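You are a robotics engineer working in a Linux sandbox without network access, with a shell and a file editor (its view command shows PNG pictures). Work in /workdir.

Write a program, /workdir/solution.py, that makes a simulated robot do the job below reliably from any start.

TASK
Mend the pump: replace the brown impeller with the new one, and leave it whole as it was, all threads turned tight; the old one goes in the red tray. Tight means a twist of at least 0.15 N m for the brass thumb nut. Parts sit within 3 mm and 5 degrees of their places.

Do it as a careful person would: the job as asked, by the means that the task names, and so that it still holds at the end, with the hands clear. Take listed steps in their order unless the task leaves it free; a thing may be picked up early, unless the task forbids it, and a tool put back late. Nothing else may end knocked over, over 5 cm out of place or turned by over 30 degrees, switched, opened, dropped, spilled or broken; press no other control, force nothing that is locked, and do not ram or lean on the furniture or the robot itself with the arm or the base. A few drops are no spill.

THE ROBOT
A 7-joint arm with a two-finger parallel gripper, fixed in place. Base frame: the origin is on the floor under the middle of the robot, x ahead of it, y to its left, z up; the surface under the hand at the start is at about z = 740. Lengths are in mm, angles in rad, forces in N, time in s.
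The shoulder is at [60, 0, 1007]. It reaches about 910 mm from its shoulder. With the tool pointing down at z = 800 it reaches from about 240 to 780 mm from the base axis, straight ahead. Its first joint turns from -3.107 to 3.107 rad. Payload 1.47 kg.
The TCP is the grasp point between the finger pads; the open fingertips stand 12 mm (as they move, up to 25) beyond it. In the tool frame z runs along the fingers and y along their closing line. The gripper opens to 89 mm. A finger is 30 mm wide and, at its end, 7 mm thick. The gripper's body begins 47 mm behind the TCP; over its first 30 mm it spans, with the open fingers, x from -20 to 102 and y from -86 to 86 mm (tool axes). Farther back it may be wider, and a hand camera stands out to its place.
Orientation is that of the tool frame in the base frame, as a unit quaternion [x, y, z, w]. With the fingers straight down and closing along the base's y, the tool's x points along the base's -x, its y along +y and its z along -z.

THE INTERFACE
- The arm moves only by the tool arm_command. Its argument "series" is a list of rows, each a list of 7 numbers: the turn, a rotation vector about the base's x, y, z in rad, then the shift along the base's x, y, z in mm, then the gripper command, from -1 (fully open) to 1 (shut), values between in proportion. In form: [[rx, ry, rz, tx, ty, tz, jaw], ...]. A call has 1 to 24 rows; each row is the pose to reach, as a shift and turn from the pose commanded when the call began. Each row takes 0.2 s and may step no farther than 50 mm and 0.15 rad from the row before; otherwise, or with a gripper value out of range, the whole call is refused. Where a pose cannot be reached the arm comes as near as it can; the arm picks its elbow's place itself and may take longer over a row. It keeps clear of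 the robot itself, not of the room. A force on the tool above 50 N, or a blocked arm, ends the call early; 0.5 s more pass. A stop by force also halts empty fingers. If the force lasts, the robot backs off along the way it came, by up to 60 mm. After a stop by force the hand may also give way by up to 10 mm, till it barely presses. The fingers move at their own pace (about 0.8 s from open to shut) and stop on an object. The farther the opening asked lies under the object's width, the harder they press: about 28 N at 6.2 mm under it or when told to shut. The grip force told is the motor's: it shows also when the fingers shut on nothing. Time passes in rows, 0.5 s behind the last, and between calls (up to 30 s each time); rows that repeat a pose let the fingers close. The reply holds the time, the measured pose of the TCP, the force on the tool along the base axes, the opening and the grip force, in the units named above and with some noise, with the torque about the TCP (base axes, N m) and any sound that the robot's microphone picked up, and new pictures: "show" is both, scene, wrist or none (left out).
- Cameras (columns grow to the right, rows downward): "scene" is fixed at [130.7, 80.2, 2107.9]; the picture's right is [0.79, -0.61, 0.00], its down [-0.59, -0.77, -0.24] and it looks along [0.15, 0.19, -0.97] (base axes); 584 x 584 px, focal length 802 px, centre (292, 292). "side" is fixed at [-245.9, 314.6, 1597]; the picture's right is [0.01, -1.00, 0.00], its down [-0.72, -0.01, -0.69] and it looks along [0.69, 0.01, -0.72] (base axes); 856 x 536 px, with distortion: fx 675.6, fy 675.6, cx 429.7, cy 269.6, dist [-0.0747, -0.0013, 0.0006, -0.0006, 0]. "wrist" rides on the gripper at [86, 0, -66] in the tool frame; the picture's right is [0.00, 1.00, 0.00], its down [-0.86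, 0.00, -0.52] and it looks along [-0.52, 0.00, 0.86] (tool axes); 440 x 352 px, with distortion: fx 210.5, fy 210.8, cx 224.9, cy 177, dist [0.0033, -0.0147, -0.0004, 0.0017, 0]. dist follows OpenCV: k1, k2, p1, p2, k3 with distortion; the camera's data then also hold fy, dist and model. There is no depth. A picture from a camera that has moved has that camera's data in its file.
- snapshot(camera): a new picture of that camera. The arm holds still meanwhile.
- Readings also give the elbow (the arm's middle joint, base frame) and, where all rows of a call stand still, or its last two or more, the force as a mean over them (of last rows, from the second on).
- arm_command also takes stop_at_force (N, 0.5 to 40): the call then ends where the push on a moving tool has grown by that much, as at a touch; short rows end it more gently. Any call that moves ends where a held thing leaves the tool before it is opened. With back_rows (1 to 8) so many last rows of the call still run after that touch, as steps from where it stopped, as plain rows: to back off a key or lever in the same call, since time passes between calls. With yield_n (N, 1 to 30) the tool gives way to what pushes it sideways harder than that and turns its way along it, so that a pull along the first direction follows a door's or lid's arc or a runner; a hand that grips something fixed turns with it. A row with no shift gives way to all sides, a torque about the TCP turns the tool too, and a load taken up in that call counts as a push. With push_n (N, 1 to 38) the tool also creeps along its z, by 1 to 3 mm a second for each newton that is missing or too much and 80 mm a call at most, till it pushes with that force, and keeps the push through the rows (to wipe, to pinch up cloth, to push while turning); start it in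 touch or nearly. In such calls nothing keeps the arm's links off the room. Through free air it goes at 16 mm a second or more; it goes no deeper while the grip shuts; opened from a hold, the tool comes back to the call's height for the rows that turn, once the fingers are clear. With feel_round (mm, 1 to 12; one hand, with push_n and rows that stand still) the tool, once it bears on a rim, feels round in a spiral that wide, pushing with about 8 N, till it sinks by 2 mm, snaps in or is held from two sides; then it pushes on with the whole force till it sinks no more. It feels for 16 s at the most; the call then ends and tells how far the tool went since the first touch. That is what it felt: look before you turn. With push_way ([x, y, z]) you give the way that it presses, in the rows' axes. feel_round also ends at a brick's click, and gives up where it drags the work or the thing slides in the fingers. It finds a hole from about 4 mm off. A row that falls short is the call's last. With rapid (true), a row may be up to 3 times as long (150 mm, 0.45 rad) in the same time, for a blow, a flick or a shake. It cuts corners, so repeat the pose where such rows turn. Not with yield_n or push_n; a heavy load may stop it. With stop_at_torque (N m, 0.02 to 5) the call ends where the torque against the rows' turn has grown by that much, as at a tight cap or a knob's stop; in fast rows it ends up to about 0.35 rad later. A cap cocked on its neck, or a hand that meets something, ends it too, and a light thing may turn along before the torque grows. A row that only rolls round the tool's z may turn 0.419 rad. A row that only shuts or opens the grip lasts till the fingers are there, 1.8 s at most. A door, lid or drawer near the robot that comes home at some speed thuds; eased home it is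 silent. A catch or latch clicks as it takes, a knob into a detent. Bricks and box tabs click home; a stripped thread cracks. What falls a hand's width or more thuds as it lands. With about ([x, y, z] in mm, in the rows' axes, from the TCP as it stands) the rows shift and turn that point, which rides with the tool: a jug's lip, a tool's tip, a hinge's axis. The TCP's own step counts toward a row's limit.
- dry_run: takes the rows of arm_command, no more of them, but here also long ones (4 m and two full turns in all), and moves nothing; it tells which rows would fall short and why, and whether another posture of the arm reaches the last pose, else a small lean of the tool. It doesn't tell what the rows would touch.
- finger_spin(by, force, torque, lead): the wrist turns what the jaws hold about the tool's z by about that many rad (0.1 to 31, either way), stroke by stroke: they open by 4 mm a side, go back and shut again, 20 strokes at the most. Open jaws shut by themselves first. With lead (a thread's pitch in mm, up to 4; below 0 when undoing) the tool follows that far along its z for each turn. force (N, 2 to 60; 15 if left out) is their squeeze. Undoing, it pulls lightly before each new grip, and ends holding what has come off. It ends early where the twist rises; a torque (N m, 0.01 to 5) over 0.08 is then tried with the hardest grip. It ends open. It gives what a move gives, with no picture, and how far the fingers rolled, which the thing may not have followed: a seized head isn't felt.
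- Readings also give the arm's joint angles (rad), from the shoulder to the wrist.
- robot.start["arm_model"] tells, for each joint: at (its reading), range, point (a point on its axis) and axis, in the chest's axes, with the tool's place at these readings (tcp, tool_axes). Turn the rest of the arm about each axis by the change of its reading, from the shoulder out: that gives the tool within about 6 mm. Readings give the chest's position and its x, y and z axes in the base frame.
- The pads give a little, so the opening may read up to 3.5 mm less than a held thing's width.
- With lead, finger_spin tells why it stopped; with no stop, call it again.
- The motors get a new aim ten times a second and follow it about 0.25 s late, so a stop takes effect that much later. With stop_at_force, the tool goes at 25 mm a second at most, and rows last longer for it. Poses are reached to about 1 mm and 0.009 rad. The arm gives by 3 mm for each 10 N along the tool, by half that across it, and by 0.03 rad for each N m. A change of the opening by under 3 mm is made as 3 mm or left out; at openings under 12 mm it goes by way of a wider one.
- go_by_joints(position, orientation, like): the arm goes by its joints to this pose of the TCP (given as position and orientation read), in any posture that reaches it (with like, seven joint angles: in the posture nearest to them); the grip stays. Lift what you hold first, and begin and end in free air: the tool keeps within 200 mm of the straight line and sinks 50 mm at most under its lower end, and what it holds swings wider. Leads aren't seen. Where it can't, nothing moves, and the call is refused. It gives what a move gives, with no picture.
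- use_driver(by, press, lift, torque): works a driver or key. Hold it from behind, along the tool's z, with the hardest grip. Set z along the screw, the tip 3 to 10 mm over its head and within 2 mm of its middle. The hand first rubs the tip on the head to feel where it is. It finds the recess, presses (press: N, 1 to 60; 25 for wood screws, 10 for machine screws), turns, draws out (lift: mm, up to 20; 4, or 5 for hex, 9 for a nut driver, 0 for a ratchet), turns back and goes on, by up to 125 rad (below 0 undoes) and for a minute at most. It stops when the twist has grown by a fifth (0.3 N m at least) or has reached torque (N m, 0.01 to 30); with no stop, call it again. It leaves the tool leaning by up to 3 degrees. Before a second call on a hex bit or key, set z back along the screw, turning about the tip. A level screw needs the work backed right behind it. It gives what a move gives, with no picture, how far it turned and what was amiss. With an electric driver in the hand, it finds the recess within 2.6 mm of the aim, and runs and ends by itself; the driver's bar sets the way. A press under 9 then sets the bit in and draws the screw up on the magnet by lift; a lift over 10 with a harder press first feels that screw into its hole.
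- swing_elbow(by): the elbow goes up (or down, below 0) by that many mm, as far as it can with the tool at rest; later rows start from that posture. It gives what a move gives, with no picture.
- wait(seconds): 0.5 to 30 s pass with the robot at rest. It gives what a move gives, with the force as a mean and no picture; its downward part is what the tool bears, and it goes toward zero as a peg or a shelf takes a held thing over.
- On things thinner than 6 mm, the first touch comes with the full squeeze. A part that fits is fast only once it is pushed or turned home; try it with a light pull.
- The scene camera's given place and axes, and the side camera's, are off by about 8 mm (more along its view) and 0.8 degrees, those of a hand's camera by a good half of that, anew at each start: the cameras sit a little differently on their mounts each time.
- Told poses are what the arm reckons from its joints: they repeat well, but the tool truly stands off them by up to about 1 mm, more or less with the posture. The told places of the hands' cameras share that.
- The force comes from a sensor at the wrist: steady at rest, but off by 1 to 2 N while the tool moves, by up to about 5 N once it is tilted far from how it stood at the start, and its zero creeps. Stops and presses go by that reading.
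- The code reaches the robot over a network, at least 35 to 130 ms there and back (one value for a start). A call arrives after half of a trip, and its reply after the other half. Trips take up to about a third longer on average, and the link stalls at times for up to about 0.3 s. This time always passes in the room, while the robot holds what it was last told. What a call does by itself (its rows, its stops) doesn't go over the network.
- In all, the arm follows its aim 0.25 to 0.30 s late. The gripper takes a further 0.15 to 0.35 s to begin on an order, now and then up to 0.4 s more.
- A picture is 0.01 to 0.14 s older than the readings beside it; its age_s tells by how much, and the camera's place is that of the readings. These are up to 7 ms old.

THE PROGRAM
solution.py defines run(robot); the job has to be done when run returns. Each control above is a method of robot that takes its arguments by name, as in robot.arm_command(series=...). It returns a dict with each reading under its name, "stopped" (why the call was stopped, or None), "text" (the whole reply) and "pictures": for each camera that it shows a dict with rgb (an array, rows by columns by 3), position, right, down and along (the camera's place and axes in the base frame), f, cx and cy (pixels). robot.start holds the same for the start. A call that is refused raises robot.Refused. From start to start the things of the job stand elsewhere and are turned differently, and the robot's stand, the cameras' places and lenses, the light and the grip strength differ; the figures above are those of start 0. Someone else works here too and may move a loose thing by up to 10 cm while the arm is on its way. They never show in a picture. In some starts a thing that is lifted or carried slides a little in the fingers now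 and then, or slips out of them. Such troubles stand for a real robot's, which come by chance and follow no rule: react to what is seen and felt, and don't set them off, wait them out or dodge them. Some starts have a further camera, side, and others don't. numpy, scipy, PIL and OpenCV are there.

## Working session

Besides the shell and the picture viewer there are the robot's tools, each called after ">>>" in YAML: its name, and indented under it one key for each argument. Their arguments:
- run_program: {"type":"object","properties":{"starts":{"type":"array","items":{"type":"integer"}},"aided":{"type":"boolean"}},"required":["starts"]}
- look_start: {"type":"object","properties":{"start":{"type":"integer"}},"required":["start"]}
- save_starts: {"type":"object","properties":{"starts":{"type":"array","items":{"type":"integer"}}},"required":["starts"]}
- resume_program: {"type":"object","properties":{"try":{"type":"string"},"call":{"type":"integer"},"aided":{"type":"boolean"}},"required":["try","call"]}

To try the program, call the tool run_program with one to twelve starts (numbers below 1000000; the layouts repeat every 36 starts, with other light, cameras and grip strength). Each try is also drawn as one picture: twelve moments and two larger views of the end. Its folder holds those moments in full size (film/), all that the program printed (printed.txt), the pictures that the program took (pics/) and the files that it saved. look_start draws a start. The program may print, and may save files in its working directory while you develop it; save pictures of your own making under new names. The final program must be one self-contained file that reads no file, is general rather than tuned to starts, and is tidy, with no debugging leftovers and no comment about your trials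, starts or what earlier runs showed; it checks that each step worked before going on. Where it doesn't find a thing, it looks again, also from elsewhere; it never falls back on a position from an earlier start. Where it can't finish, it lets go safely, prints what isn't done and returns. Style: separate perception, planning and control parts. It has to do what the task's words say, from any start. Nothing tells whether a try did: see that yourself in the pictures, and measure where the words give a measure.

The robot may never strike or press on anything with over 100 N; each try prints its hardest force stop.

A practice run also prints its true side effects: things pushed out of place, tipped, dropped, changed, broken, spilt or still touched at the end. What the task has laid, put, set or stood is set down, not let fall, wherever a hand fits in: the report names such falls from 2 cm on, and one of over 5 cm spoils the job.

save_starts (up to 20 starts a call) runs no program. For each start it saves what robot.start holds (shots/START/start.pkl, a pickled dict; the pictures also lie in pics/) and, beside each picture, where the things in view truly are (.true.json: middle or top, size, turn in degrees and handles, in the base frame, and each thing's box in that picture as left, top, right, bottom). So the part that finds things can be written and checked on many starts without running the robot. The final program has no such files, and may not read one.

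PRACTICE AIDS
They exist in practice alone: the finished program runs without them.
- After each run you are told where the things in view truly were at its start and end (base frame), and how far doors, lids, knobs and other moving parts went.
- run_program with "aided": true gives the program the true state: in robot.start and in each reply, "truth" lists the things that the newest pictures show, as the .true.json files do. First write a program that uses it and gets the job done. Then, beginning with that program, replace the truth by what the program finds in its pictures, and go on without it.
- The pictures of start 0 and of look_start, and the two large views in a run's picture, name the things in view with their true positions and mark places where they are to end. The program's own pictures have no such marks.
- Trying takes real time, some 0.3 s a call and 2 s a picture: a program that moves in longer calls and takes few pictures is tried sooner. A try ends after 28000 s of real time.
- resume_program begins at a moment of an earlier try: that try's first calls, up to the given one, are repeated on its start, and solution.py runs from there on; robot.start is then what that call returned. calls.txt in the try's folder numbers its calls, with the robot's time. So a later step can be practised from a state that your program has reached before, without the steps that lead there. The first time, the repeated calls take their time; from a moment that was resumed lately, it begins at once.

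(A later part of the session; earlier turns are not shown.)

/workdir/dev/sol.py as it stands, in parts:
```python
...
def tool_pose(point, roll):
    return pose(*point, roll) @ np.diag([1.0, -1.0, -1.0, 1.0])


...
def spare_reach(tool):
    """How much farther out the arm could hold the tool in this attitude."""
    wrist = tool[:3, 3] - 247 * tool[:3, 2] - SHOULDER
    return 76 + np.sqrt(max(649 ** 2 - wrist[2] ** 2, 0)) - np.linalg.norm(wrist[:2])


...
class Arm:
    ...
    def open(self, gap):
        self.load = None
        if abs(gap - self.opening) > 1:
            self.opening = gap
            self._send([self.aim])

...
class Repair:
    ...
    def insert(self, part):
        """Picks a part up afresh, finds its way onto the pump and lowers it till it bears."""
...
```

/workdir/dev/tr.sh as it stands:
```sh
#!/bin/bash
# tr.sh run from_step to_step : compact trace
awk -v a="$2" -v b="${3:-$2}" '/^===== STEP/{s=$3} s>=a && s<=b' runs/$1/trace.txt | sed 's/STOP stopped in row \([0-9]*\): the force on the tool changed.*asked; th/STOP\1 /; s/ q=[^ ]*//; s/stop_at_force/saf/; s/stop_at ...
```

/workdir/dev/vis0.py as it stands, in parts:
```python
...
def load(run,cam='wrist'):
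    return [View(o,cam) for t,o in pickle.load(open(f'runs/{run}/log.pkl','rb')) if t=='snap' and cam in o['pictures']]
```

```bash
cd /workdir; W=190 dev/tr.sh 021_start11 7 8 | grep -v "PIC" | head -120
```

```text
===== STEP 7 press on the new impeller after call 137 real 991s
138 travel.move t=593.2 n=8 p=[65.2,619.5,928.9] r=44.8 F=[0.1,-0.1,0.2] Tz=0.0 g=29.0/0.1 
 spot pump [216.42 569.03 745.2 ] yaw=-45.4 tilt=0.0 e=0.84 c=0.91 sh=0.38 S=0.80 d=1.1
 spot thumb nut [-14.4 662.9 741.6] yaw=-45.2 tilt=0.0 e=0.92 c=1.00 sh=0.84 S=0.92 d=0.9
 spot thumb nut [-44.87 608.41 743.2 ] yaw=-45.0 tilt=0.0 e=0.93 c=1.00 sh=0.84 S=0.93 d=2.5
 spot new impeller [107.77 660.75 743.29] yaw=-49.2 tilt=0.0 e=0.98 c=1.00 sh=1.00 S=0.98 d=1.3
140 travel.move t=595.8 n=5 p=[107.6,660.5,929.0] r=6.7 F=[0.1,0.1,0.3] Tz=0.0 g=29.0/0.2 
141 travel.move t=600.7 n=19 p=[107.7,660.7,819.6] r=6.7 F=[-0.1,0.2,-0.1] Tz=0.0 g=29.0/0.0 {saf: 12} 
 fit pick_up [107.8 660.99 745.97] yaw=-49.2 tilt=0.0 e=0.95 c=0.97 sh=0.94 S=0.93 d [0.03 0.24 2.68]
143 grasp.move t=602.0 n=3 p=[107.8,660.8,806.6] r=6.7 F=[0.1,0.0,0.4] Tz=0.0 g=29.0/0.1 {saf: 8} 
144 touch.rise t=604.1 n=7 p=[107.5,660.5,786.0] r=6.7 F=[0.1,-0.2,0.1] Tz=0.0 g=29.0/0.0 {saf: 5} 
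145 grip.open t=605.5 n=1 p=[107.4,660.5,785.9] r=6.7 F=[-0.1,0.0,0.2] Tz=0.0 g=16.1/27.8 m[0.01,-0.09,0.21]
 grasped new impeller [ 0.54 0. 39.93] 55.88
146 pick_up.rise t=606.7 n=3 p=[107.5,660.8,800.9] r=6.7 F=[0.2,0.2,-0.6] Tz=0.0 g=16.1/28.0 
147 travel.move t=608.9 n=11 p=[131.8,609.8,943.4] r=20.9 F=[-0.2,-0.3,-0.1] Tz=0.0 g=4.5/0.1 STOP stopped in row 8: the held thing left the tool; the commanded pose is now the measured one 
PRINT While trying to press on the new impeller: the part slipped out of the fingers.
148 settle.move t=610.1 n=3 p=[131.6,609.9,967.9] r=20.8 F=[-0.1,0.3,0.2] Tz=0.0 g=4.5/0.0 
149 settle.straighten t=611.4 n=0 p=[131.6,610.0,968.9] r=44.9 F=[-0.3,-0.3,0.1] Tz=0.0 g=4.5/0.1 
150 travel.move t=613.2 n=6 p=[110.7,526.1,988.0] r=-0.0 F=[0.1,0.1,-0.2] Tz=0.02 g=4.5/0.0 
152 travel.move t=615.7 n=8 p=[189.1,546.3,988.4] r=57.6 F=[-0.4,-0.1,0.0] Tz=0.0 g=4.5/0.0 
154 travel.move t=618.3 n=9 p=[320.6,458.1,987.9] r=126.3 F=[0.3,-0.7,-0.3] Tz=0.0 g=4.5/0.0 
156 travel.move t=620.0 n=5 p=[423.8,461.3,988.3] r=161.0 F=[-0.3,0.4,0.2] Tz=0.0 g=4.5/0.0 
158 travel.move t=622.1 n=7 p=[488.9,391.2,988.4] r=109.0 F=[0.0,0.2,0.3] Tz=0.0 g=4.5/0.0 
 locate [108.45 660.81 742.34] yaw=-41.8 tilt=0.0 e=0.78 c=1.00 sh=0.97 S=0.78
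 locate [331.18 118.53 744.51] yaw=-23.7 tilt=0.0 e=0.53 c=0.89 sh=0.90 S=0.50
 locate [-24.07 473.45 739.07] yaw=-55.7 tilt=0.0 e=0.48 c=0.98 sh=0.85 S=0.48
160 travel.move t=629.9 n=11 p=[66.8,619.4,929.5] r=44.4 F=[0.4,0.5,0.0] Tz=0.0 g=4.5/0.0 
 spot pump [215.81 569.94 745.2 ] yaw=-45.3 tilt=0.0 e=0.84 c=0.90 sh=0.39 S=0.78 d=0.3
 spot thumb nut [-15.82 663.52 741.6 ] yaw=-45.2 tilt=0.0 e=0.91 c=1.00 sh=0.84 S=0.91 d=2.5
 spot thumb nut [-46.11 608.89 743.2 ] yaw=-45.0 tilt=0.0 e=0.90 c=1.00 sh=0.84 S=0.90 d=3.8
 spot new impeller [107.76 660.86 742.34] yaw=-41.4 tilt=0.0 e=0.98 c=1.00 sh=1.00 S=0.98 d=0.7
162 pick_up.open t=631.5 n=1 p=[65.9,618.2,928.5] r=44.6 F=[-0.3,0.0,0.7] Tz=0.0 g=29.0/0.0 m[-0.25,-0.02,0.49]
163 travel.move t=632.5 n=2 p=[107.7,660.3,928.1] r=48.7 F=[-0.3,-0.1,-0.3] Tz=0.0 g=29.0/0.0 
164 travel.move t=637.5 n=19 p=[107.4,660.7,819.0] r=48.6 F=[0.1,0.5,0.5] Tz=0.0 g=29.0/0.0 {saf: 12} 
 fit pick_up [108.13 660.83 745.41] yaw=-41.6 tilt=0.0 e=0.95 c=0.97 sh=0.94 S=0.93 d [ 0.37 -0.03 3.06]
166 grasp.move t=638.8 n=3 p=[108.5,660.6,804.9] r=48.6 F=[-0.3,0.0,-0.1] Tz=0.0 g=29.0/0.1 {saf: 8} 
167 touch.rise t=640.8 n=7 p=[108.5,660.8,785.1] r=48.6 F=[-0.1,0.1,0.1] Tz=0.0 g=29.0/0.0 {saf: 5} 
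168 grip.open t=642.2 n=1 p=[108.5,660.8,785.0] r=48.6 F=[0.0,0.2,0.1] Tz=0.01 g=15.7/27.8 m[-0.02,0.21,0.09]
 grasped new impeller [-0.05 0. 39.59] 90.12
169 pick_up.rise t=643.4 n=3 p=[108.3,660.8,800.4] r=48.6 F=[0.2,0.3,-0.1] Tz=-0.01 g=15.7/28.2 
170 travel.move t=646.3 n=11 p=[173.7,528.0,943.1] r=44.8 F=[-0.2,0.0,0.1] Tz=0.0 g=15.7/27.9 
 TRUE new impeller [173. 527. 919.] -165.0 0
 spot strainer [283.97 389.91 745. ] yaw=-45.1 tilt=0.0 e=0.97 c=1.00 sh=0.75 S=0.97 d=0.5
 spot thumb nut [-12.86 662.45 741.6 ] yaw=-45.2 tilt=0.0 e=0.90 c=0.90 sh=0.84 S=0.85 d=0.7
 spot thumb nut [-42.49 607.42 743.2 ] yaw=-45.0 tilt=0.0 e=0.78 c=1.00 sh=0.84 S=0.78 d=3.9
 spot brown impeller [385.68 486.17 748.9 ] yaw=-47.1 tilt=0.0 e=0.70 c=0.98 sh=0.52 S=0.69 d=0.4
 spot pump [216.32 569.98 745.2 ] yaw=-45.2 tilt=0.0 e=0.86 c=0.66 sh=0.84 S=0.69 d=0.3
172 travel.move t=647.7 n=3 p=[217.0,569.3,942.3] r=44.7 F=[0.4,-0.1,0.0] Tz=0.0 g=15.7/27.9 
173 travel.move t=649.3 n=5 p=[216.7,570.1,918.2] r=44.8 F=[-0.2,-0.2,-0.1] Tz=0.01 g=15.7/27.6 {saf: 12} 
 TRUE new impeller [216. 569. 895.] -165.0 0
 fit measure_pump [215.68 569.56 745.07] yaw=-45.3 tilt=0.1 e=0.83 c=0.96 sh=0.69 S=0.81 d [-0.64 -0.41 -0.13]
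 fit measure_held [217.25 570.66 878.92] yaw=-45.8 tilt=0.3 e=0.64 c=0.44 sh=0.57 S=0.42 d [0.55 0.66 0.32]
 fit measure_held [216.79 570.16 878.6 ] yaw=-45.2 tilt=0.2 e=0.58 c=0.43 sh=0.54 S=0.38 d [ 0.09 0.17 -0.01]
 in_hand new impeller [ 0.14 -0.06 39.6 ] 90.01 0.26
175 insert.move t=650.2 n=1 p=[215.5,569.9,911.3] r=44.8 F=[0.0,0.4,-0.1] Tz=0.01 g=15.7/28.6 
176 touch.rise t=655.3 n=24 p=[215.9,569.9,891.1] r=44.8 F=[-0.2,-0.4,0.8] Tz=0.01 g=15.7/27.7 {saf: 3.0} STOP23 e commanded pose now lies on the r 
 above_seat new impeller 1.8 [0.22 0.25]
177 press_on.push t=658.3 n=12 p=[216.4,570.6,890.8] r=44.7 F=[-0.1,-1.2,6.9] Tz=0.0 g=15.7/27.5 {push_n: 8,yield_n: 2} m[-0.82,-1.86,7.25]
 above_seat new impeller 1.5 [0.54 0.97]
 above_seat new impeller 1.5 [0.54 0.97]
178 leave.open t=660.2 n=1 p=[216.4,570.4,890.9] r=44.7 F=[-0.1,-0.3,0.4] Tz=0.01 g=28.7/0.1 m[-0.05,-0.17,0.5]
179 leave.rise t=662.4 n=8 p=[216.0,569.5,924.4] r=44.7 tl=0.6 F=[-0.2,0.1,0.0] Tz=0.0 g=28.7/0.1 
180 press_on.open t=663.8 n=1 p=[215.9,569.5,924.3] r=44.7 tl=0.6 F=[-0.1,0.2,0.0] Tz=0.0 g=0.0/22.5 m[-0.18,0.16,0.04]
181 press_on.move t=665.1 n=3 p=[214.9,568.5,908.5] r=44.8 F=[-0.3,-0.1,0.6] Tz=0.0 g=0.0/22.9 {saf: 8} 
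182 press_on.move t=665.9 n=1 p=[216.1,569.3,912.3] r=44.7 F=[-0.1,-0.2,0.0] Tz=0.01 g=0.0/22.7 {saf: 8} 
183 touch.rise t=668.4 n=12 p=[216.3,569.7,906.7] r=44.7 F=[-0.1,-0.1,1.1] Tz=0.0 g=0.0/21.8 {saf: 3.0} STOP10 e commanded pose now lies on the r 
184 press_on.push t=671.4 n=12 p=[216.4,570.1,906.4] r=44.7 F=[-1.6,-5.8,12.5] Tz=0.0 g=0.0/22.1 {push_n: 12} m[-1.46,-5.06,10.97]
185 press_on.push t=674.4 n=12 p=[216.3,570.6,905.3] r=44.8 F=[-3.4,-9.9,24.5] Tz=0.01 g=0.0/22.0 {push_n: 25} m[-3.25,-9.66,23.23] | heard: snap
186 settle.move t=676.0 n=5 p=[215.9,569.4,951.2] r=44.8 F=[-0.1,0.3,0.3] Tz=0.0 g=0.0/22.4 
187 settle.move t=676.8 n=1 p=[216.6,570.3,967.5] r=44.8 F=[-0.3,-0.3,0.0] Tz=0.01 g=0.0/22.8 
188 settle.straighten t=677.8 n=0 p=[216.3,570.5,968.7] r=44.8 F=[0.1,0.1,0.1] Tz=-0.01 g=0.0/22.3 
===== STEP 8 put on the cover after call 188 real 1079s
189 travel.move t=681.0 n=9 p=[432.8,268.6,928.7] r=44.7 F=[0.0,0.1,0.1] Tz=0.01 g=0.0/22.5 
 TRUE new impeller [216. 570. 866.] -165.0 0
 spot strainer [284.37 390.55 745. ] yaw=-45.1 tilt=0.0 e=0.97 c=0.98 sh=0.75 S=0.96 d=1.1
 spot brown impeller [386.17 486.92 748.9 ] yaw=-44.8 tilt=0.0 e=0.85 c=1.00 sh=0.48 S=0.85 d=1.1
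 spot cover [475.64 310.38 739.5 ] yaw=-45.2 tilt=0.0 e=0.89 c=1.00 sh=1.00 S=0.89 d=0.4
191 pick_up.open t=683.4 n=1 p=[432.8,267.6,928.5] r=44.7 F=[0.1,0.0,0.0] Tz=0.01 g=47.2/0.0 m[0.06,0.07,0.07]
192 travel.move t=684.4 n=2 p=[476.0,310.8,928.0] r=44.7 F=[-0.1,-0.1,0.6] Tz=0.0 g=47.2/0.1 
193 travel.move t=689.8 n=21 p=[475.8,309.9,806.7] r=44.7 F=[0.6,0.5,0.6] Tz=0.0 g=47.2/0.1 {saf: 12} 
 fit pick_up [475.37 310.23 739.85] yaw=-45.2 tilt=0.0 e=0.84 c=1.00 sh=0.99 S=0.84 d [-0.27 -0.14 0.35]
195 grasp.move t=691.2 n=3 p=[475.7,309.9,791.4] r=44.7 F=[0.0,-0.1,0.1] Tz=0.01 g=47.2/0.1 {saf: 8} 
196 touch.rise t=693.2 n=7 p=[475.1,310.3,773.0] r=44.7 F=[0.0,0.1,0.5] Tz=0.0 g=47.2/0.0 {saf: 5} 
197 grip.open t=694.6 n=1 p=[475.2,310.3,773.2] r=44.7 F=[-0.1,0.0,0.9] Tz=0.02 g=33.9/27.7 m[0.01,0.04,0.61]
 grasped cover [ 0.06 0. 33.35] 89.87
198 pick_up.rise t=695.8 n=3 p=[475.9,310.1,788.1] r=44.7 F=[0.0,-0.4,-0.1] Tz=0.0 g=33.9/27.7 
199 travel.move t=700.2 n=19 p=[172.9,528.0,936.6] r=44.7 F=[-0.1,0.4,-0.1] Tz=0.01 g=33.6/28.0 
 TRUE grey pump cover [173. 527. 916.] -40.0 0
 spot strainer [283.73 390.7 745. ] yaw=-45.1 tilt=0.0 e=0.98 c=1.00 sh=0.75 S=0.98 d=0.8
 spot thumb nut [-14.03 663.32 741.6 ] yaw=-45.2 tilt=0.0 e=0.93 c=0.83 sh=0.84 S=0.83 d=0.8
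 spot thumb nut [-43.69 607.71 743.2 ] yaw=-45.0 tilt=0.0 e=0.78 c=0.99 sh=0.84 S=0.77 d=1.2
 spot brown impeller [387.26 485.81 748.9 ] yaw=-45.0 tilt=0.0 e=0.74 c=1.00 sh=0.44 S=0.74 d=1.3
 spot pump [216.5 571.08 745.2 ] yaw=-45.2 tilt=0.0 e=0.83 c=0.79 sh=0.57 S=0.73 d=1.6
201 travel.move t=701.6 n=3 p=[217.1,571.4,936.2] r=44.7 F=[-0.5,0.3,-0.7] Tz=-0.01 g=33.6/27.8 
202 travel.move t=702.8 n=3 p=[216.6,571.2,924.1] r=44.7 F=[-0.3,0.4,-0.4] Tz=0.01 g=33.6/27.6 {saf: 12} 
 TRUE grey pump cover [216. 570. 903.] -40.0 0
 fit measure_pump [215.6 570.02 745.15] yaw=-45.3 tilt=0.0 e=0.84 c=0.98 sh=0.32 S=0.83 d [-0.89 -1.06 -0.05]
 fit measure_held [216.35 570.87 890.66] yaw=-40.5 tilt=0.1 e=0.84 c=1.00 sh=0.81 S=0.84 d [-0.4 -0.28 -0.09]
 fit measure_held [216.45 571.09 890.76] yaw=-43.8 tilt=0.0 e=0.57 c=1.00 sh=0.82 S=0.57 d [-0.31 -0.06 0.01]
PRINT While trying to put on the cover: the cover sits askew in the fingers.
204 settle.move t=704.3 n=4 p=[216.8,571.1,976.7] r=44.7 F=[0.1,0.1,-0.5] Tz=0.0 g=33.6/27.8 
205 settle.straighten t=705.1 n=0 p=[216.7,571.3,976.6] r=44.7 F=[0.0,0.1,-0.3] Tz=0.0 g=33.6/28.2 
PRINT While trying to put on the cover: there is no room to put the cover down.
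206 settle.move t=705.9 n=1 p=[216.7,571.3,976.5] r=44.7 F=[0.2,0.1,-0.2] Tz=0.0 g=33.6/27.7 m[0.06,0.18,-0.27]
207 settle.straighten t=706.7 n=0 p=[216.7,571.3,976.6] r=44.7 F=[0.1,0.2,-0.2] Tz=-0.01 g=33.6/28.0 
PRINT While trying to put on the cover: there is no room to put the cover down.
208 settle.move t=707.5 n=1 p=[216.7,571.3,976.6] r=44.7 F=[0.0,0.1,-0.2] Tz=0.0 g=33.6/27.8 m[0.05,0.18,-0.29]
209 settle.straighten t=708.4 n=0 p=[216.7,571.3,976.6] r=44.7 F=[0.1,0.1,-0.3] Tz=-0.01 g=33.6/27.3 
PRINT While trying to put on the cover: there is no room to put the cover down.
210 settle.move t=709.2 n=1 p=[216.7,571.3,976.6] r=44.7 F=[0.0,0.3,-0.2] Tz=-0.01 g=33.6/28.3 m[0.05,0.18,-0.29]
211 settle.straighten t=710.0 n=0 p=[216.7,571.3,976.6] r=44.7 F=[0.0,0.2,-0.3] Tz=0.0 g=33.6/27.8 
PRINT While trying to put on the cover: there is no room to put the cover down.
212 settle.move t=710.8 n=1 p=[216.7,571.3,976.6] r=44.7 F=[0.0,0.2,-0.4] Tz=0.0 g=33.6/28.0 m[0.03,0.19,-0.27]
213 settle.straighten t=711.6 n=0 p=[216.7,571.3,976.6] r=44.7 F=[0.0,0.2,-0.3] Tz=-0.01 g=33.6/27.5 
PRINT While trying to put on the cover: there is no room to put the cover down.
214 settle.move t=712.4 n=1 p=[216.7,571.3,976.6] r=44.7 F=[0.0,0.1,-0.3] Tz=0.0 g=33.6/27.8 m[0.02,0.19,-0.27]
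215 settle.straighten t=713.2 n=0 p=[216.7,571.3,976.6] r=44.7 F=[0.1,0.1,-0.3] Tz=0.0 g=33.6/28.2 
PRINT While trying to put on the cover: there is no room to put the cover down.
PRINT Not done: put on the cover; screw on the second nut; screw on the first nut; put the pump back in its place; press on the strainer; see that the brown impeller is in the red tray
```

```bash
cd /workdir && W=170 dev/tr.sh 021_start2 7 10 | grep -v "PIC" | grep -v "^ spot \(pump\|strainer\|brown\|red\)" | grep -B14 -A3 "PRINT" | head -130
```

```text
145 touch.rise t=592.3 n=7 p=[278.7,354.6,784.0] r=163.4 F=[-0.1,0.2,0.3] Tz=0.01 g=24.1/0.1 {saf: 5} 
146 grip.open t=593.7 n=1 p=[278.7,354.5,784.0] r=163.4 F=[-0.1,0.3,0.3] Tz=0.01 g=15.7/27.8 m[-0.05,0.25,0.3]
 grasped new impeller [-0.24 0. 38.99] -167.0
147 pick_up.rise t=594.8 n=3 p=[278.9,355.1,799.6] r=163.4 F=[-0.1,0.2,0.0] Tz=0.0 g=15.7/28.0 
148 travel.move t=599.7 n=21 p=[280.3,420.5,942.4] r=44.7 F=[-0.3,0.1,0.3] Tz=0.0 g=15.7/28.2 
 TRUE new impeller [280. 422. 920.] 32.0 0
 spot thumb nut [158.04 609.58 740.7 ] yaw=-45.1 tilt=0.0 e=0.92 c=0.65 sh=0.84 S=0.73 d=0.4
 spot thumb nut [106.8 566.79 740.7 ] yaw=-45.4 tilt=0.0 e=0.92 c=0.74 sh=0.84 S=0.77 d=0.9
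150 travel.move t=601.0 n=3 p=[323.7,461.6,942.8] r=27.3 F=[-0.2,0.4,0.2] Tz=0.01 g=15.7/27.4 
151 travel.move t=602.6 n=5 p=[323.7,461.0,917.8] r=27.4 F=[-0.2,0.2,0.2] Tz=0.01 g=15.7/28.0 {saf: 12} 
 TRUE new impeller [324. 462. 895.] 12.0 0
 fit measure_pump [323.05 461.7 745.57] yaw=-45.6 tilt=0.1 e=0.88 c=0.96 sh=0.68 S=0.86 d [-0.37 0.27 -0.13]
 fit measure_held [325.31 461.77 879.34] yaw=-165.8 tilt=1.7 e=0.75 c=0.52 sh=0.53 S=0.53 d [2.08 0.79 0.53]
 fit measure_held [323.48 460.97 878.77] yaw=-165.1 tilt=0.3 e=0.52 c=0.43 sh=0.52 S=0.34 d [ 0.25 -0.01 -0.05]
PRINT While trying to press on the new impeller: the new impeller sits askew in the fingers.
153 settle.move t=604.3 n=5 p=[323.9,461.2,982.4] r=27.4 F=[-0.1,0.4,-0.3] Tz=0.01 g=15.7/27.5 
154 settle.straighten t=605.4 n=0 p=[323.4,461.7,982.8] r=44.5 F=[-0.5,0.2,0.1] Tz=0.03 g=15.7/27.8 
155 travel.move t=608.3 n=12 p=[479.3,153.5,942.8] r=44.3 F=[-0.2,0.1,0.1] Tz=0.01 g=15.7/28.0 
--
201 touch.rise t=688.7 n=7 p=[583.6,205.2,772.0] r=44.9 F=[-0.3,0.4,0.4] Tz=0.02 g=47.3/0.0 {saf: 5} 
202 grip.open t=690.1 n=1 p=[583.6,205.2,772.1] r=44.9 F=[-0.1,0.4,0.6] Tz=0.01 g=33.9/27.7 m[-0.14,0.39,0.52]
 grasped cover [-0.05 0. 32.86] 90.06
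203 pick_up.rise t=691.3 n=3 p=[583.1,205.1,787.3] r=45.0 F=[-0.3,0.4,0.1] Tz=0.01 g=33.9/27.9 
204 travel.move t=695.6 n=19 p=[280.0,420.3,936.7] r=44.4 F=[-0.1,0.1,0.2] Tz=0.01 g=33.9/27.9 
 TRUE grey pump cover [279. 421. 911.] -45.0 0
 spot thumb nut [157.2 609.61 740.7 ] yaw=-45.1 tilt=0.0 e=0.97 c=0.66 sh=0.84 S=0.77 d=0.8
 spot thumb nut [106.09 566.56 740.7 ] yaw=-45.4 tilt=0.0 e=0.91 c=0.71 sh=0.84 S=0.75 d=1.3
206 travel.move t=696.9 n=3 p=[324.0,462.5,936.6] r=44.4 F=[-0.1,0.7,0.1] Tz=0.01 g=33.9/28.1 
207 travel.move t=698.1 n=3 p=[323.7,461.8,924.1] r=44.4 F=[0.0,0.2,0.2] Tz=0.01 g=33.9/27.7 {saf: 12} 
 TRUE grey pump cover [323. 463. 899.] -45.0 0
 fit measure_pump [323.43 462.5 745.69] yaw=-45.6 tilt=0.0 e=0.86 c=0.83 sh=0.36 S=0.77 d [-0.29 0.32 -0.01]
 fit measure_held [324.72 462.7 887.84] yaw=-45.5 tilt=1.2 e=0.68 c=1.00 sh=0.84 S=0.68 d [ 1.03 1. -3.4 ]
 fit measure_held [323.7 461.66 891.23] yaw=-45.9 tilt=0.2 e=0.20 c=1.00 sh=0.84 S=0.20 d [ 0. -0.05 -0.01]
PRINT While trying to put on the cover: the cover sits askew in the fingers.
209 settle.move t=699.6 n=4 p=[323.9,461.7,977.1] r=44.4 F=[-0.1,0.4,0.2] Tz=0.0 g=33.9/27.4 
210 settle.straighten t=700.4 n=0 p=[323.9,461.8,976.6] r=44.4 F=[-0.1,0.3,0.1] Tz=0.0 g=33.9/28.4 
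211 travel.move t=703.5 n=13 p=[582.7,207.0,935.8] r=44.5 F=[-0.1,0.4,-0.1] Tz=0.0 g=33.9/27.9 
--
238 travel.move t=752.3 n=8 p=[65.1,524.3,936.7] r=44.3 F=[0.1,0.5,0.7] Tz=0.02 g=46.8/0.0 
 TRUE grey pump cover [324. 463. 878.] -45.0 0
 spot thumb nut [155.56 610.14 740.7 ] yaw=-45.1 tilt=0.0 e=0.88 c=1.00 sh=0.55 S=0.88 d=2.5
 spot thumb nut [104.13 567.13 740.7 ] yaw=-45.4 tilt=0.0 e=0.98 c=1.00 sh=0.80 S=0.98 d=3.4
240 pick_up.open t=753.8 n=1 p=[64.4,524.4,936.8] r=44.5 F=[0.0,0.3,0.7] Tz=0.01 g=36.1/0.1 m[-0.01,0.27,0.71]
241 travel.move t=754.7 n=2 p=[104.6,567.6,936.0] r=44.5 F=[-0.2,0.1,0.8] Tz=0.01 g=36.1/0.0 
242 travel.move t=760.8 n=23 p=[104.5,567.3,800.9] r=44.5 F=[-0.2,0.4,1.0] Tz=0.03 g=36.1/0.2 {saf: 12} 
 fit pick_up [104.12 567.1 740.65] yaw=-45.4 tilt=0.0 e=0.87 c=1.00 sh=0.81 S=0.87 d [-0.01 -0.03 -0.05]
244 grasp.move t=762.3 n=3 p=[104.3,567.2,784.7] r=44.5 F=[0.0,0.3,0.7] Tz=0.02 g=36.1/0.0 {saf: 8} 
245 touch.rise t=763.9 n=5 p=[104.4,567.2,770.0] r=44.5 F=[-0.4,0.3,0.8] Tz=0.01 g=36.1/0.1 {saf: 5} 
246 grip.open t=765.0 n=1 p=[104.4,567.2,769.9] r=44.5 F=[-0.2,0.1,0.8] Tz=0.02 g=22.7/28.3 m[-0.24,0.16,0.81]
 grasped thumb nut [-0.3 0. 29.25] 89.95
247 pick_up.rise t=766.2 n=3 p=[104.1,567.1,784.3] r=44.5 F=[0.0,0.3,0.3] Tz=0.0 g=22.7/27.8 
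248 travel.move t=768.7 n=15 p=[179.3,505.1,940.7] r=44.5 F=[0.2,0.2,0.6] Tz=0.01 g=10.9/0.1 STOP stopped in row 11: the held thing left the tool; the commanded pose is n
PRINT While trying to screw on the second nut: the part slipped out of the fingers.
249 recover.open t=769.7 n=1 p=[179.0,504.9,940.8] r=44.5 F=[-0.1,0.4,0.6] Tz=0.01 g=18.8/0.0 m[-0.1,0.34,0.53]
250 settle.move t=770.9 n=3 p=[179.3,504.3,976.9] r=44.5 F=[0.0,0.2,0.4] Tz=0.01 g=18.8/0.1 
251 settle.straighten t=771.9 n=0 p=[179.4,504.5,976.9] r=44.5 F=[-0.2,0.3,0.6] Tz=0.01 g=18.8/0.0 
--
305 settle.straighten t=1003.0 n=0 p=[282.5,502.1,976.7] r=44.5 F=[-0.1,0.5,0.6] Tz=0.0 g=34.4/0.0 
===== STEP 10 screw on the first nut after call 305 real 1544s
306 travel.move t=1004.6 n=5 p=[116.2,566.9,936.9] r=44.7 F=[0.3,0.4,0.9] Tz=0.01 g=34.4/0.1 
 TRUE brass thumb nut [282. 503. 878.] 69.0 0
 spot thumb nut [155.2 609.56 740.7 ] yaw=-45.1 tilt=0.0 e=0.96 c=1.00 sh=0.80 S=0.96 d=2.8
308 travel.move t=1005.8 n=2 p=[155.2,609.4,936.1] r=44.7 F=[0.1,0.2,0.7] Tz=0.0 g=34.4/0.1 
309 travel.move t=1011.9 n=23 p=[155.3,609.5,800.4] r=44.7 F=[0.0,0.3,0.8] Tz=0.01 g=34.4/0.1 {saf: 12} 
 fit pick_up [155.07 609.48 739.57] yaw=-45.1 tilt=0.0 e=0.82 c=1.00 sh=0.82 S=0.82 d [-0.13 -0.08 -1.13]
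311 grasp.move t=1013.3 n=3 p=[154.8,609.1,783.3] r=44.7 F=[0.0,0.3,0.9] Tz=0.01 g=34.4/0.1 {saf: 8} 
312 touch.rise t=1014.9 n=5 p=[155.2,609.9,768.5] r=44.7 F=[0.0,0.5,0.7] Tz=0.01 g=34.4/0.2 {saf: 5} 
313 grip.open t=1016.0 n=1 p=[155.2,609.9,768.6] r=44.7 F=[0.2,0.3,0.8] Tz=0.02 g=22.7/28.3 m[0.04,0.32,0.73]
 grasped thumb nut [-0.44 0. 29.03] 89.72
314 pick_up.rise t=1017.2 n=3 p=[155.0,609.4,783.7] r=44.7 F=[0.2,0.3,0.4] Tz=0.02 g=22.7/27.5 
315 travel.move t=1019.1 n=15 p=[158.6,606.0,942.0] r=44.6 F=[0.0,0.3,0.7] Tz=0.01 g=10.4/0.0 STOP stopped in row 8: the held thing left the tool; the commanded pose is n
PRINT While trying to screw on the first nut: the part slipped out of the fingers.
316 recover.open t=1020.3 n=1 p=[158.4,606.0,941.6] r=44.6 F=[0.3,0.4,0.6] Tz=0.0 g=18.5/0.1 m[0.15,0.51,0.66]
317 settle.move t=1021.5 n=3 p=[158.5,605.4,976.1] r=44.6 F=[0.0,0.4,0.7] Tz=0.0 g=18.5/0.0 
318 settle.straighten t=1022.4 n=0 p=[159.0,605.9,977.1] r=44.6 F=[0.0,0.3,0.6] Tz=0.0 g=18.5/0.0 
```

```bash
cd /workdir && W=210 dev/tr.sh 021_start2 9 9 | grep -v "PIC" | grep -v "^ spot \(pump\|strainer\|brown\|red\)" | sed -n '18,200p'; for s in 0 2 11 14; do grep -h "^===\|^END" runs/021_start$s/trace.txt | sed 's/===== STEP //; s/ [a-z].*real//' | tr '\n' ' '; echo; done
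```

```text
250 settle.move t=770.9 n=3 p=[179.3,504.3,976.9] r=44.5 F=[0.0,0.2,0.4] Tz=0.01 g=18.8/0.1 
251 settle.straighten t=771.9 n=0 p=[179.4,504.5,976.9] r=44.5 F=[-0.2,0.3,0.6] Tz=0.01 g=18.8/0.0 
252 travel.move t=774.0 n=8 p=[210.0,445.3,996.6] r=-14.1 F=[-0.1,0.3,0.5] Tz=0.02 g=18.8/0.0 
 TRUE brass thumb nut [144. 538. 761.] 85.0 0
254 travel.move t=776.3 n=8 p=[291.5,445.3,996.5] r=43.2 F=[-0.2,0.2,0.7] Tz=0.0 g=18.8/0.0 
256 travel.move t=778.7 n=9 p=[396.7,327.8,997.1] r=111.8 F=[-0.4,0.3,0.6] Tz=0.01 g=18.8/0.1 
258 travel.move t=780.5 n=5 p=[498.3,304.6,995.9] r=146.3 F=[-0.4,0.5,0.3] Tz=0.0 g=18.8/0.1 
260 travel.move t=782.5 n=7 p=[543.1,221.4,997.1] r=94.5 F=[0.0,0.2,0.6] Tz=0.0 g=18.8/0.2 
 locate [143.46 538.4 748.22] yaw=-45.4 tilt=0.0 e=0.88 c=0.98 sh=0.85 S=0.87
 locate [650.34 522.73 741.56] yaw=-45.4 tilt=0.0 e=0.64 c=0.94 sh=0.84 S=0.46
262 travel.move t=787.4 n=12 p=[101.4,496.5,936.9] r=44.2 F=[0.2,0.2,0.5] Tz=0.0 g=18.8/0.0 
 spot thumb nut [155.05 608.93 740.7 ] yaw=-45.1 tilt=0.0 e=0.94 c=1.00 sh=0.71 S=0.94 d=2.9
 spot thumb nut [144.25 536.02 748.22] yaw=-45.4 tilt=0.0 e=1.00 c=1.00 sh=0.82 S=1.00 d=2.5
264 pick_up.open t=788.9 n=1 p=[100.6,496.2,936.9] r=44.4 F=[0.0,0.2,0.7] Tz=0.0 g=36.1/0.0 m[-0.05,0.21,0.74]
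265 travel.move t=789.8 n=2 p=[144.8,536.0,936.4] r=44.6 F=[0.1,0.4,0.6] Tz=0.01 g=36.1/0.2 
266 travel.move t=795.6 n=22 p=[144.3,536.2,808.4] r=44.4 F=[0.0,0.3,0.7] Tz=0.01 g=36.1/0.1 {saf: 12} 
 fit pick_up [144.76 536.51 753.45] yaw=-45.4 tilt=0.0 e=0.89 c=1.00 sh=0.82 S=0.89 d [0.51 0.49 5.23]
268 grasp.move t=796.7 n=2 p=[144.8,536.6,797.3] r=44.4 F=[-0.1,0.2,0.6] Tz=0.01 g=36.1/0.1 {saf: 8} 
269 touch.rise t=798.2 n=5 p=[144.7,536.7,781.9] r=44.6 F=[0.1,0.4,0.7] Tz=0.01 g=36.1/0.0 {saf: 5} 
270 grip.open t=799.6 n=1 p=[144.8,536.7,781.9] r=44.4 F=[0.2,0.4,0.7] Tz=0.01 g=22.4/27.7 m[0.16,0.29,0.71]
 grasped thumb nut [-0.14 0. 28.45] 89.83
271 pick_up.rise t=800.8 n=3 p=[144.5,536.4,797.1] r=44.4 F=[0.0,0.2,0.2] Tz=0.02 g=22.4/28.1 
272 travel.move t=803.8 n=12 p=[279.6,419.3,940.0] r=44.4 F=[-0.2,0.4,0.1] Tz=0.01 g=22.4/27.6 
 TRUE brass thumb nut [279. 420. 919.] 85.0 1
 spot thumb nut [158.7 608.88 741.68] yaw=-45.1 tilt=0.0 e=0.95 c=0.25 sh=0.84 S=0.52 d=0.8
274 travel.move t=805.2 n=3 p=[285.1,502.7,940.5] r=44.6 F=[-0.1,0.2,0.6] Tz=0.02 g=22.4/27.8 
275 travel.move t=806.5 n=4 p=[285.2,501.6,920.0] r=44.4 F=[-0.2,0.3,0.6] Tz=0.01 g=22.4/28.4 {saf: 12} 
 TRUE brass thumb nut [285. 502. 900.] 85.0 1
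 TRUE brass thumb nut [154. 610. 747.] 134.0 0
 fit measure_pump [324.02 461.7 745.75] yaw=-45.7 tilt=0.1 e=0.86 c=0.99 sh=0.39 S=0.85 d [-0.83 -0.24 0.05]
 fit measure_held [284.49 500.55 891.13] yaw=-45.4 tilt=0.6 e=0.73 c=1.00 sh=0.70 S=0.73 d [-0.65 -0.85 -0.42]
 fit measure_held [285.05 501.1 891.6 ] yaw=-45.4 tilt=0.1 e=0.76 c=1.00 sh=0.68 S=0.76 d [-0.09 -0.3 0.05]
 in_hand thumb nut [-0.42 0.15 28.4 ] 89.83 0.11
277 insert.move t=807.4 n=1 p=[285.7,502.1,912.9] r=44.4 F=[-0.1,0.3,0.4] Tz=0.02 g=22.4/27.7 
278 touch.rise t=809.1 n=16 p=[285.6,502.4,909.8] r=44.4 F=[-0.1,0.0,0.9] Tz=0.01 g=22.4/27.9 {saf: 3.0} STOP6 e commanded pose now lies on the ro 
 above_seat thumb nut 10.7 [0.26 0.04]
279 insert.move t=809.9 n=1 p=[286.6,501.7,912.9] r=44.4 F=[0.0,0.2,0.5] Tz=0.01 g=22.4/27.9 
280 touch.rise t=811.8 n=16 p=[286.4,501.7,909.8] r=44.4 F=[-0.2,0.1,1.0] Tz=0.01 g=22.4/27.3 {saf: 3.0} STOP7 e commanded pose now lies on the ro 
 above_seat thumb nut 10.7 [ 1.06 -0.66]
281 insert.move t=812.5 n=1 p=[284.5,501.0,912.6] r=44.4 F=[0.1,0.5,0.3] Tz=0.01 g=22.4/27.9 
282 touch.rise t=814.6 n=16 p=[284.1,502.0,908.4] r=44.4 F=[-0.4,0.4,1.1] Tz=0.01 g=22.4/27.6 {saf: 3.0} STOP8 e commanded pose now lies on the ro 
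 above_seat thumb nut 9.3 [-1.24 -0.36]
283 insert.move t=815.4 n=1 p=[284.5,501.5,912.8] r=44.4 F=[0.1,0.2,0.2] Tz=0.01 g=22.4/28.4 
284 touch.rise t=817.4 n=16 p=[284.0,502.3,908.5] r=44.4 F=[-0.4,0.1,0.6] Tz=0.01 g=22.4/28.1 {saf: 3.0} STOP7 e commanded pose now lies on the ro 
 above_seat thumb nut 9.4 [-1.39 -0.09]
285 insert.move t=818.2 n=1 p=[284.7,503.2,912.6] r=44.4 F=[0.1,0.1,0.4] Tz=0.02 g=22.4/27.4 
286 touch.rise t=820.2 n=16 p=[284.3,503.3,908.8] r=44.4 F=[-0.4,0.0,0.6] Tz=0.01 g=22.4/27.9 {saf: 3.0} STOP7 e commanded pose now lies on the ro 
 above_seat thumb nut 9.7 [-1.09 0.91]
287 insert.move t=821.0 n=1 p=[286.8,502.9,912.9] r=44.4 F=[0.0,0.4,0.3] Tz=0.02 g=22.4/27.2 
288 touch.rise t=822.8 n=16 p=[285.9,503.5,909.8] r=44.4 F=[-0.1,0.0,1.0] Tz=0.02 g=22.4/27.7 {saf: 3.0} STOP6 e commanded pose now lies on the ro 
 above_seat thumb nut 10.7 [0.56 1.14]
289 insert.push t=827.8 n=5 p=[282.5,502.7,904.4] r=44.1 tl=0.6 F=[0.7,0.2,1.4] Tz=0.01 g=22.4/28.3 {push_n: 8,feel_round: 4} STOP stopped in row 5: it sank and bears again,or is held from two sides; the comman
 above_seat thumb nut 5.3 [-2.59 0.32]
290 leave.open t=829.0 n=1 p=[282.5,502.7,904.3] r=44.1 tl=0.6 F=[0.0,0.3,0.7] Tz=0.02 g=35.6/0.0 m[0.17,0.23,0.86]
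291 leave.rise t=830.6 n=5 p=[282.6,502.7,927.3] r=44.1 tl=0.6 F=[-0.1,0.3,0.5] Tz=0.01 g=35.6/0.0 
292 travel.move t=832.1 n=4 p=[281.6,419.8,938.3] r=44.2 F=[0.0,0.4,0.8] Tz=0.01 g=35.6/0.1 
 TRUE brass thumb nut [282. 503. 884.] 86.0 0
 spot thumb nut [157.98 609.21 740.7 ] yaw=-45.1 tilt=0.0 e=0.98 c=0.66 sh=0.84 S=0.78 d=0.1
294 travel.move t=834.0 n=2 p=[284.3,502.2,939.3] r=44.6 F=[0.0,0.4,0.9] Tz=0.02 g=35.6/0.0 
295 travel.move t=835.5 n=1 p=[283.8,502.6,934.9] r=44.6 F=[0.1,0.3,0.6] Tz=0.0 g=35.6/0.0 {saf: 12} 
 fit measure_pump [322.7 462.34 745.77] yaw=-45.3 tilt=0.1 e=0.83 c=0.99 sh=0.44 S=0.82 d [-0.62 -0.28 0.07]
297 grasp.move t=836.8 n=3 p=[283.7,502.6,920.1] r=44.6 F=[-0.2,0.1,0.7] Tz=0.0 g=35.6/0.0 {saf: 8} 
298 touch.rise t=838.3 n=5 p=[283.2,502.2,905.8] r=44.6 F=[-0.1,0.2,0.7] Tz=0.01 g=35.6/0.2 {saf: 5} 
299 grip.open t=839.5 n=1 p=[282.9,502.5,906.0] r=44.6 F=[-0.7,1.2,0.9] Tz=0.01 g=22.4/27.6 m[-0.38,0.66,0.8]
 grasped thumb nut [ 0.14 0. 29.3 ] 89.86
300 screw_on.screw t=903.0 n=0 p=[283.1,503.3,903.3] r=-95.5 F=[0.1,0.3,0.6] Tz=0.01 g=34.4/0.1 {by: 31.0,lead: 1.0,force: 30,torque: 0.25} m[0.14,0.29,0.54] | fingers rolled: 18.151 | strokes: 7
301 screw_on.screw t=964.7 n=0 p=[283.1,503.2,901.0] r=-85.4 tl=0.7 F=[0.0,0.4,0.9] Tz=-0.01 g=34.4/0.1 {by: 31.0,lead: 1.0,force: 30,torque: 0.25} m[0.01,0.41,0.81] | fingers rolled: 15.533 | strokes: 6
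302 screw_on.screw t=999.3 n=0 p=[283.0,501.9,899.3] r=81.8 F=[0.0,0.3,0.6] Tz=0.01 g=34.4/0.2 {by: 22.86466776461628,lead: 1.0,force: 30,torque: 0.25} STOP the twist at the wrist rose to the torque asked for m
303 screw_on.open t=1000.1 n=1 p=[283.0,501.9,899.3] r=81.8 F=[0.0,0.3,0.7] Tz=0.01 g=34.4/0.0 m[0.04,0.32,0.69]
304 settle.move t=1001.7 n=5 p=[282.9,501.7,976.8] r=81.8 F=[0.1,0.2,0.4] Tz=0.01 g=34.4/0.1 
305 settle.straighten t=1003.0 n=0 p=[282.5,502.1,976.7] r=44.5 F=[-0.1,0.5,0.6] Tz=0.0 g=34.4/0.0 
0 0s 1 38s 2 103s 3 161s 4 500s 5 880s 6 913s 7 950s 8 1013s 9 1046s 10 1350s 11 1604s 12 1604s 13 1666s 99 1669s END 286 real 1670s 
0 0s 1 39s 2 100s 3 161s 4 506s 5 895s 6 928s 7 965s 8 1077s 9 1151s 10 1544s 11 1797s 12 1797s 13 1856s 99 1859s END 397 real 1860s 
0 0s 1 39s 2 103s 3 162s 4 514s 5 921s 6 954s 7 991s 8 1079s 99 1112s END 241 real 1135s 
0 0s 1 40s 2 101s 3 161s 4 568s 5 954s 99 982s END 159 real 1005s 
```

```bash
cd /workdir && ls runs | tr '\n' ' '; echo; for s in 2 11; do grep -h "TRUE \(black\|brass\|grey pump\|brown\)\|^===\|set_down.open\|grasped" runs/021_start$s/trace.txt | cut -c1-110 | sed -n '5,50p'; done
```

```text
003_start32 004_start5 005_start5 006_start5 007_start5 008_start5 009_start5 010_start5 011_start5 012_start5 013_start5 014_start5 015_start5 016_start14 016_start30 017_start0 017_start14 018_start0 018_start11 018_start14 018_start2 019_start11 020_start0 020_start11 020_start14 020_start2 021_start0 021_start11 021_start14 021_start2 
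     TRUE black strainer [322. 463. 887.] -45.0 0
===== STEP 1 find the new impeller and the red tray after call 22 real 39s
===== STEP 2 take off the strainer after call 32 real 100s
     grasped strainer [-0.03  0.   31.7 ] 89.93
     TRUE black strainer [399. 291. 928.] -45.0 0
49 park.set_down.open t=93.3 n=1 p=[398.7,290.0,777.3] r=44.6 tl=0.0 F=[0.0,-0.1,0.0] Tz=0.01 g=64.7/0.0 q=0.8
===== STEP 3 take off the first nut after call 50 real 161s
     TRUE black strainer [398. 291. 762.] -45.0 0
     TRUE brown impeller [322. 463. 866.] -45.0 0
     grasped thumb nut [ 0.38  0.   28.8 ] 89.98
     TRUE brass thumb nut [155. 611. 919.] 134.0 1
74 park.set_down.open t=302.8 n=1 p=[154.8,610.2,769.5] r=44.9 tl=0.1 F=[-0.2,0.1,0.2] Tz=0.0 g=36.1/0.1 q=1.3
===== STEP 4 take off the second nut after call 75 real 506s
     TRUE brass thumb nut [154. 610. 747.] 134.0 0
     TRUE brass thumb nut [282. 503. 878.] -45.0 0
     grasped thumb nut [-0.33  0.   28.8 ] 90.21
     TRUE brass thumb nut [102. 567. 919.] 133.0 1
98 park.set_down.open t=509.8 n=1 p=[103.2,566.3,769.5] r=44.8 tl=0.0 F=[-0.2,0.4,0.3] Tz=0.01 g=36.1/0.1 q=1.
===== STEP 5 take off the cover after call 99 real 895s
     TRUE brass thumb nut [103. 567. 747.] 133.0 0
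     TRUE brass thumb nut [154. 610. 747.] 134.0 0
     grasped cover [ 0.26  0.   32.8 ] 90.04
     TRUE grey pump cover [583. 207. 916.] -45.0 0
115 park.set_down.open t=540.8 n=1 p=[583.0,206.0,772.5] r=44.7 tl=0.1 F=[-0.2,0.4,0.3] Tz=0.01 g=46.8/0.0 q=0
===== STEP 6 put the brown impeller in the red tray after call 116 real 928s
     TRUE grey pump cover [583. 207. 752.] -45.0 0
     grasped brown impeller [ 0.03  0.   39.1 ] 90.01
     TRUE brown impeller [449. 334. 920.] -45.0 1
132 scrap.set_down.open t=571.7 n=1 p=[493.2,375.8,788.9] r=44.5 tl=0.0 F=[-0.3,0.4,0.0] Tz=0.01 g=29.1/0.0 q=
     TRUE brown impeller [493. 376. 765.] -45.0 0
===== STEP 7 press on the new impeller after call 137 real 965s
     grasped new impeller [-0.24  0.   38.99] -167.0
160 park.set_down.open t=621.0 n=1 p=[479.6,154.3,778.3] r=44.4 tl=0.0 F=[-0.1,0.1,0.4] Tz=0.02 g=28.8/0.1 q=0
     grasped new impeller [ 0.35  0.   39.51] -150.19
===== STEP 8 put on the cover after call 193 real 1077s
     grasped cover [-0.05  0.   32.86] 90.06
     TRUE grey pump cover [279. 421. 911.] -45.0 0
     TRUE grey pump cover [323. 463. 899.] -45.0 0
     TRUE grey pump cover [583. 208. 911.] -45.0 0
216 park.set_down.open t=715.6 n=1 p=[583.0,206.5,777.2] r=44.4 tl=0.1 F=[-0.2,0.3,0.6] Tz=0.02 g=46.8/0.0 q=0
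     TRUE grey pump cover [583. 208. 752.] -45.0 0
     grasped cover [ 0.03  0.   33.3 ] 90.57
     TRUE grey pump cover [280. 422. 917.] -46.0 0
     TRUE grey pump cover [324. 463. 905.] -45.0 0
===== STEP 9 screw on the second nut after call 237 real 1151s
     TRUE grey pump cover [324. 463. 878.] -45.0 0
     TRUE black strainer [216. 569. 887.] -45.0 0
===== STEP 1 find the new impeller and the red tray after call 22 real 39s
===== STEP 2 take off the strainer after call 32 real 103s
     grasped strainer [ 0.3  0.  31.6] 90.16
     TRUE black strainer [283. 389. 928.] -45.0 0
49 park.set_down.open t=95.8 n=1 p=[283.2,389.7,776.6] r=45.0 tl=0.1 F=[0.2,0.4,-0.3] Tz=0.0 g=64.8/0.1 q=1.31
===== STEP 3 take off the first nut after call 50 real 162s
     TRUE black strainer [283. 389. 762.] -45.0 0
     TRUE brown impeller [216. 569. 866.] -45.0 0
     grasped thumb nut [ 0.07  0.   28.8 ] 90.07
     TRUE brass thumb nut [-16. 662. 917.] 134.0 1
74 park.set_down.open t=309.1 n=1 p=[-16.7,661.7,770.3] r=44.9 tl=0.1 F=[0.0,0.6,0.5] Tz=-0.01 g=36.0/0.1 q=1.
===== STEP 4 take off the second nut after call 75 real 514s
     TRUE brass thumb nut [-16. 662. 747.] 134.0 0
     TRUE brass thumb nut [176. 609. 878.] -45.0 0
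     grasped thumb nut [ 0.5  0.  29.5] 90.03
     TRUE brass thumb nut [-47. 606. 916.] 133.0 1
98 park.set_down.open t=521.9 n=1 p=[-48.7,605.4,772.7] r=45.0 tl=0.3 F=[0.2,0.2,0.1] Tz=0.0 g=36.0/0.0 q=1.66
===== STEP 5 take off the cover after call 99 real 921s
     TRUE brass thumb nut [-48. 606. 747.] 133.0 0
     TRUE brass thumb nut [-16. 662. 747.] 134.0 0
     grasped cover [ 0.33  0.   32.1 ] 90.23
     TRUE grey pump cover [475. 308. 914.] -45.0 0
115 park.set_down.open t=554.2 n=1 p=[475.4,309.7,771.6] r=45.0 tl=0.0 F=[-0.2,0.0,0.4] Tz=0.0 g=46.9/0.0 q=0.
===== STEP 6 put the brown impeller in the red tray after call 116 real 954s
     TRUE grey pump cover [475. 309. 752.] -45.0 0
     grasped brown impeller [ 0.37  0.   39.3 ] 89.82
     TRUE brown impeller [343. 441. 919.] -45.0 1
132 scrap.set_down.open t=585.5 n=1 p=[385.6,485.5,788.2] r=44.5 tl=0.0 F=[0.1,-0.5,-0.1] Tz=0.0 g=29.0/0.0 q=
     TRUE brown impeller [386. 485. 765.] -45.0 0
===== STEP 7 press on the new impeller after call 137 real 991s
     grasped new impeller [ 0.54  0.   39.93] 55.88
     grasped new impeller [-0.05  0.   39.59] 90.12
===== STEP 8 put on the cover after call 188 real 1079s
     grasped cover [ 0.06  0.   33.35] 89.87
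     TRUE grey pump cover [173. 527. 916.] -40.0 0
     TRUE grey pump cover [216. 570. 903.] -40.0 0
===== STEP 99 draw the hand clear after call 215 real 1112s
```

View /workdir/runs/021_start14/film.png

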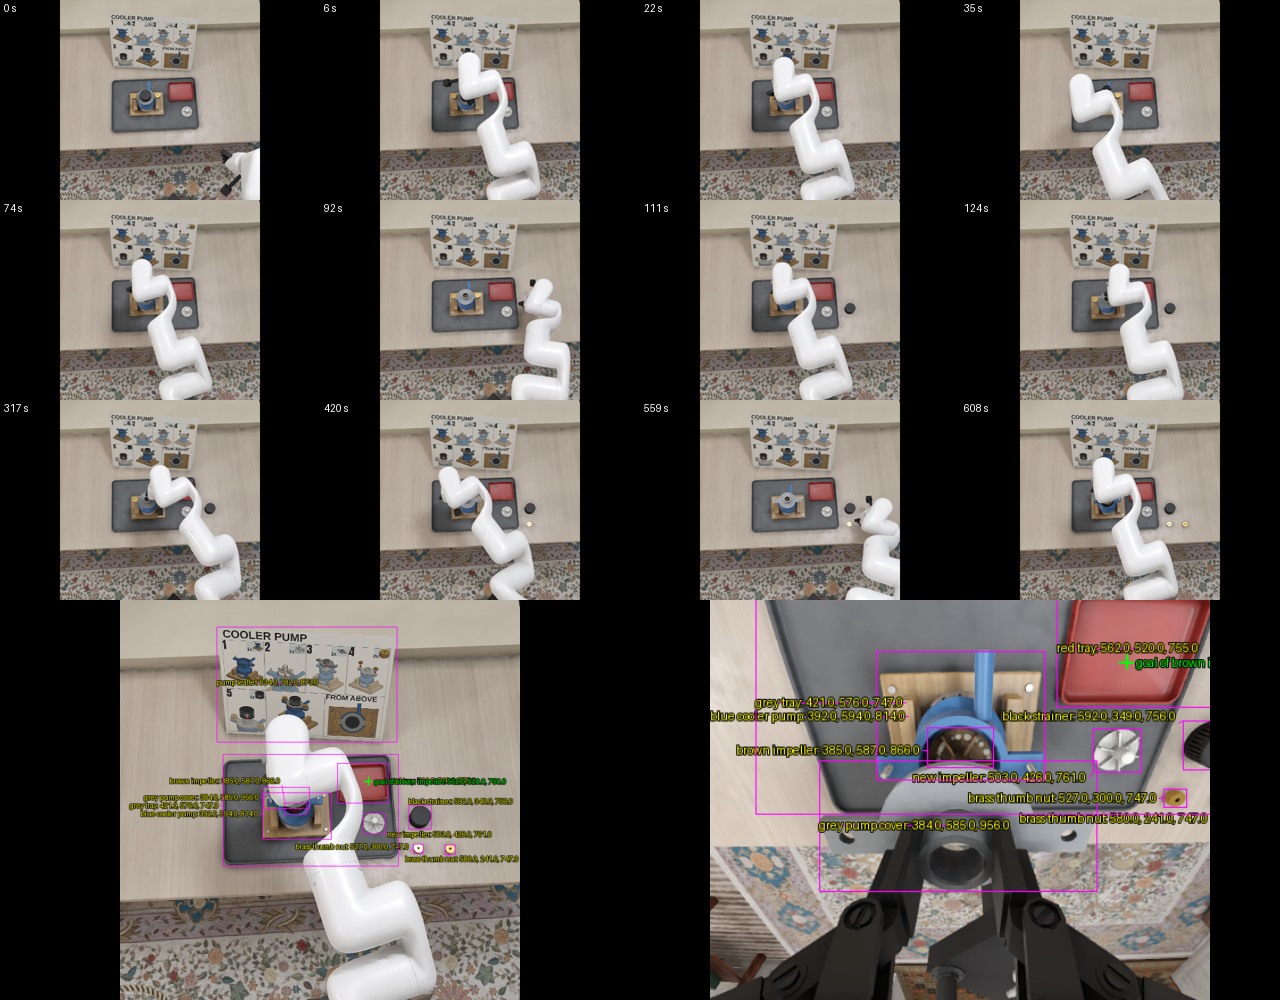

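```bash
cd /workdir && cat > dev/gm.py <<'E'
import sys,pickle,numpy as np,cv2
sys.path.insert(0,'dev'); import sol as S
out=[]
for r,k in [a.split(':') for a in sys.argv[1:]]:
    n,a,b,c,ts=pickle.load(open(f'runs/{r}/ck{k}.pkl','rb'))
    P,room=c['ground']; m=int(np.sqrt(len(room)))
    img=np.clip(room*3,0,255).astype(np.uint8); img=np.dstack([img,img,np.where(room>0,np.maximum(img,60),0).astype(np.uint8)])[0]
    reach=np.array([S.spare_reach(S.tool_pose(p+(0,0,33),0)) for p in P[::1]]) if 0 else None
    d=np.linalg.norm((P-S.SHOULDER)[:,:2],axis=1)
    for rr,col in((650,(255,0,0)),(705,(255,255,0)),(300,(255,0,0))): img[np.abs(d-rr)<2]=col
    img[room>65]=(0,255,0)
    img=cv2.resize(img.reshape(m,m,3),None,fx=2,fy=2,interpolation=0)
    for t in ts:
        if t['frame'] is not None and t['state']=='loose':
            q=(t['frame'][:2,3]-P[0,:2])/2; cv2.circle(img,(int(q[0]),int(q[1])),6,(0,255,255),1)
    out.append(img[::-1])
cv2.imwrite('dev/v/a.png',np.hstack(out))
E
python3 dev/gm.py 021_start14:5 021_start11:5 021_start0:5
```

```text
(no output)
```

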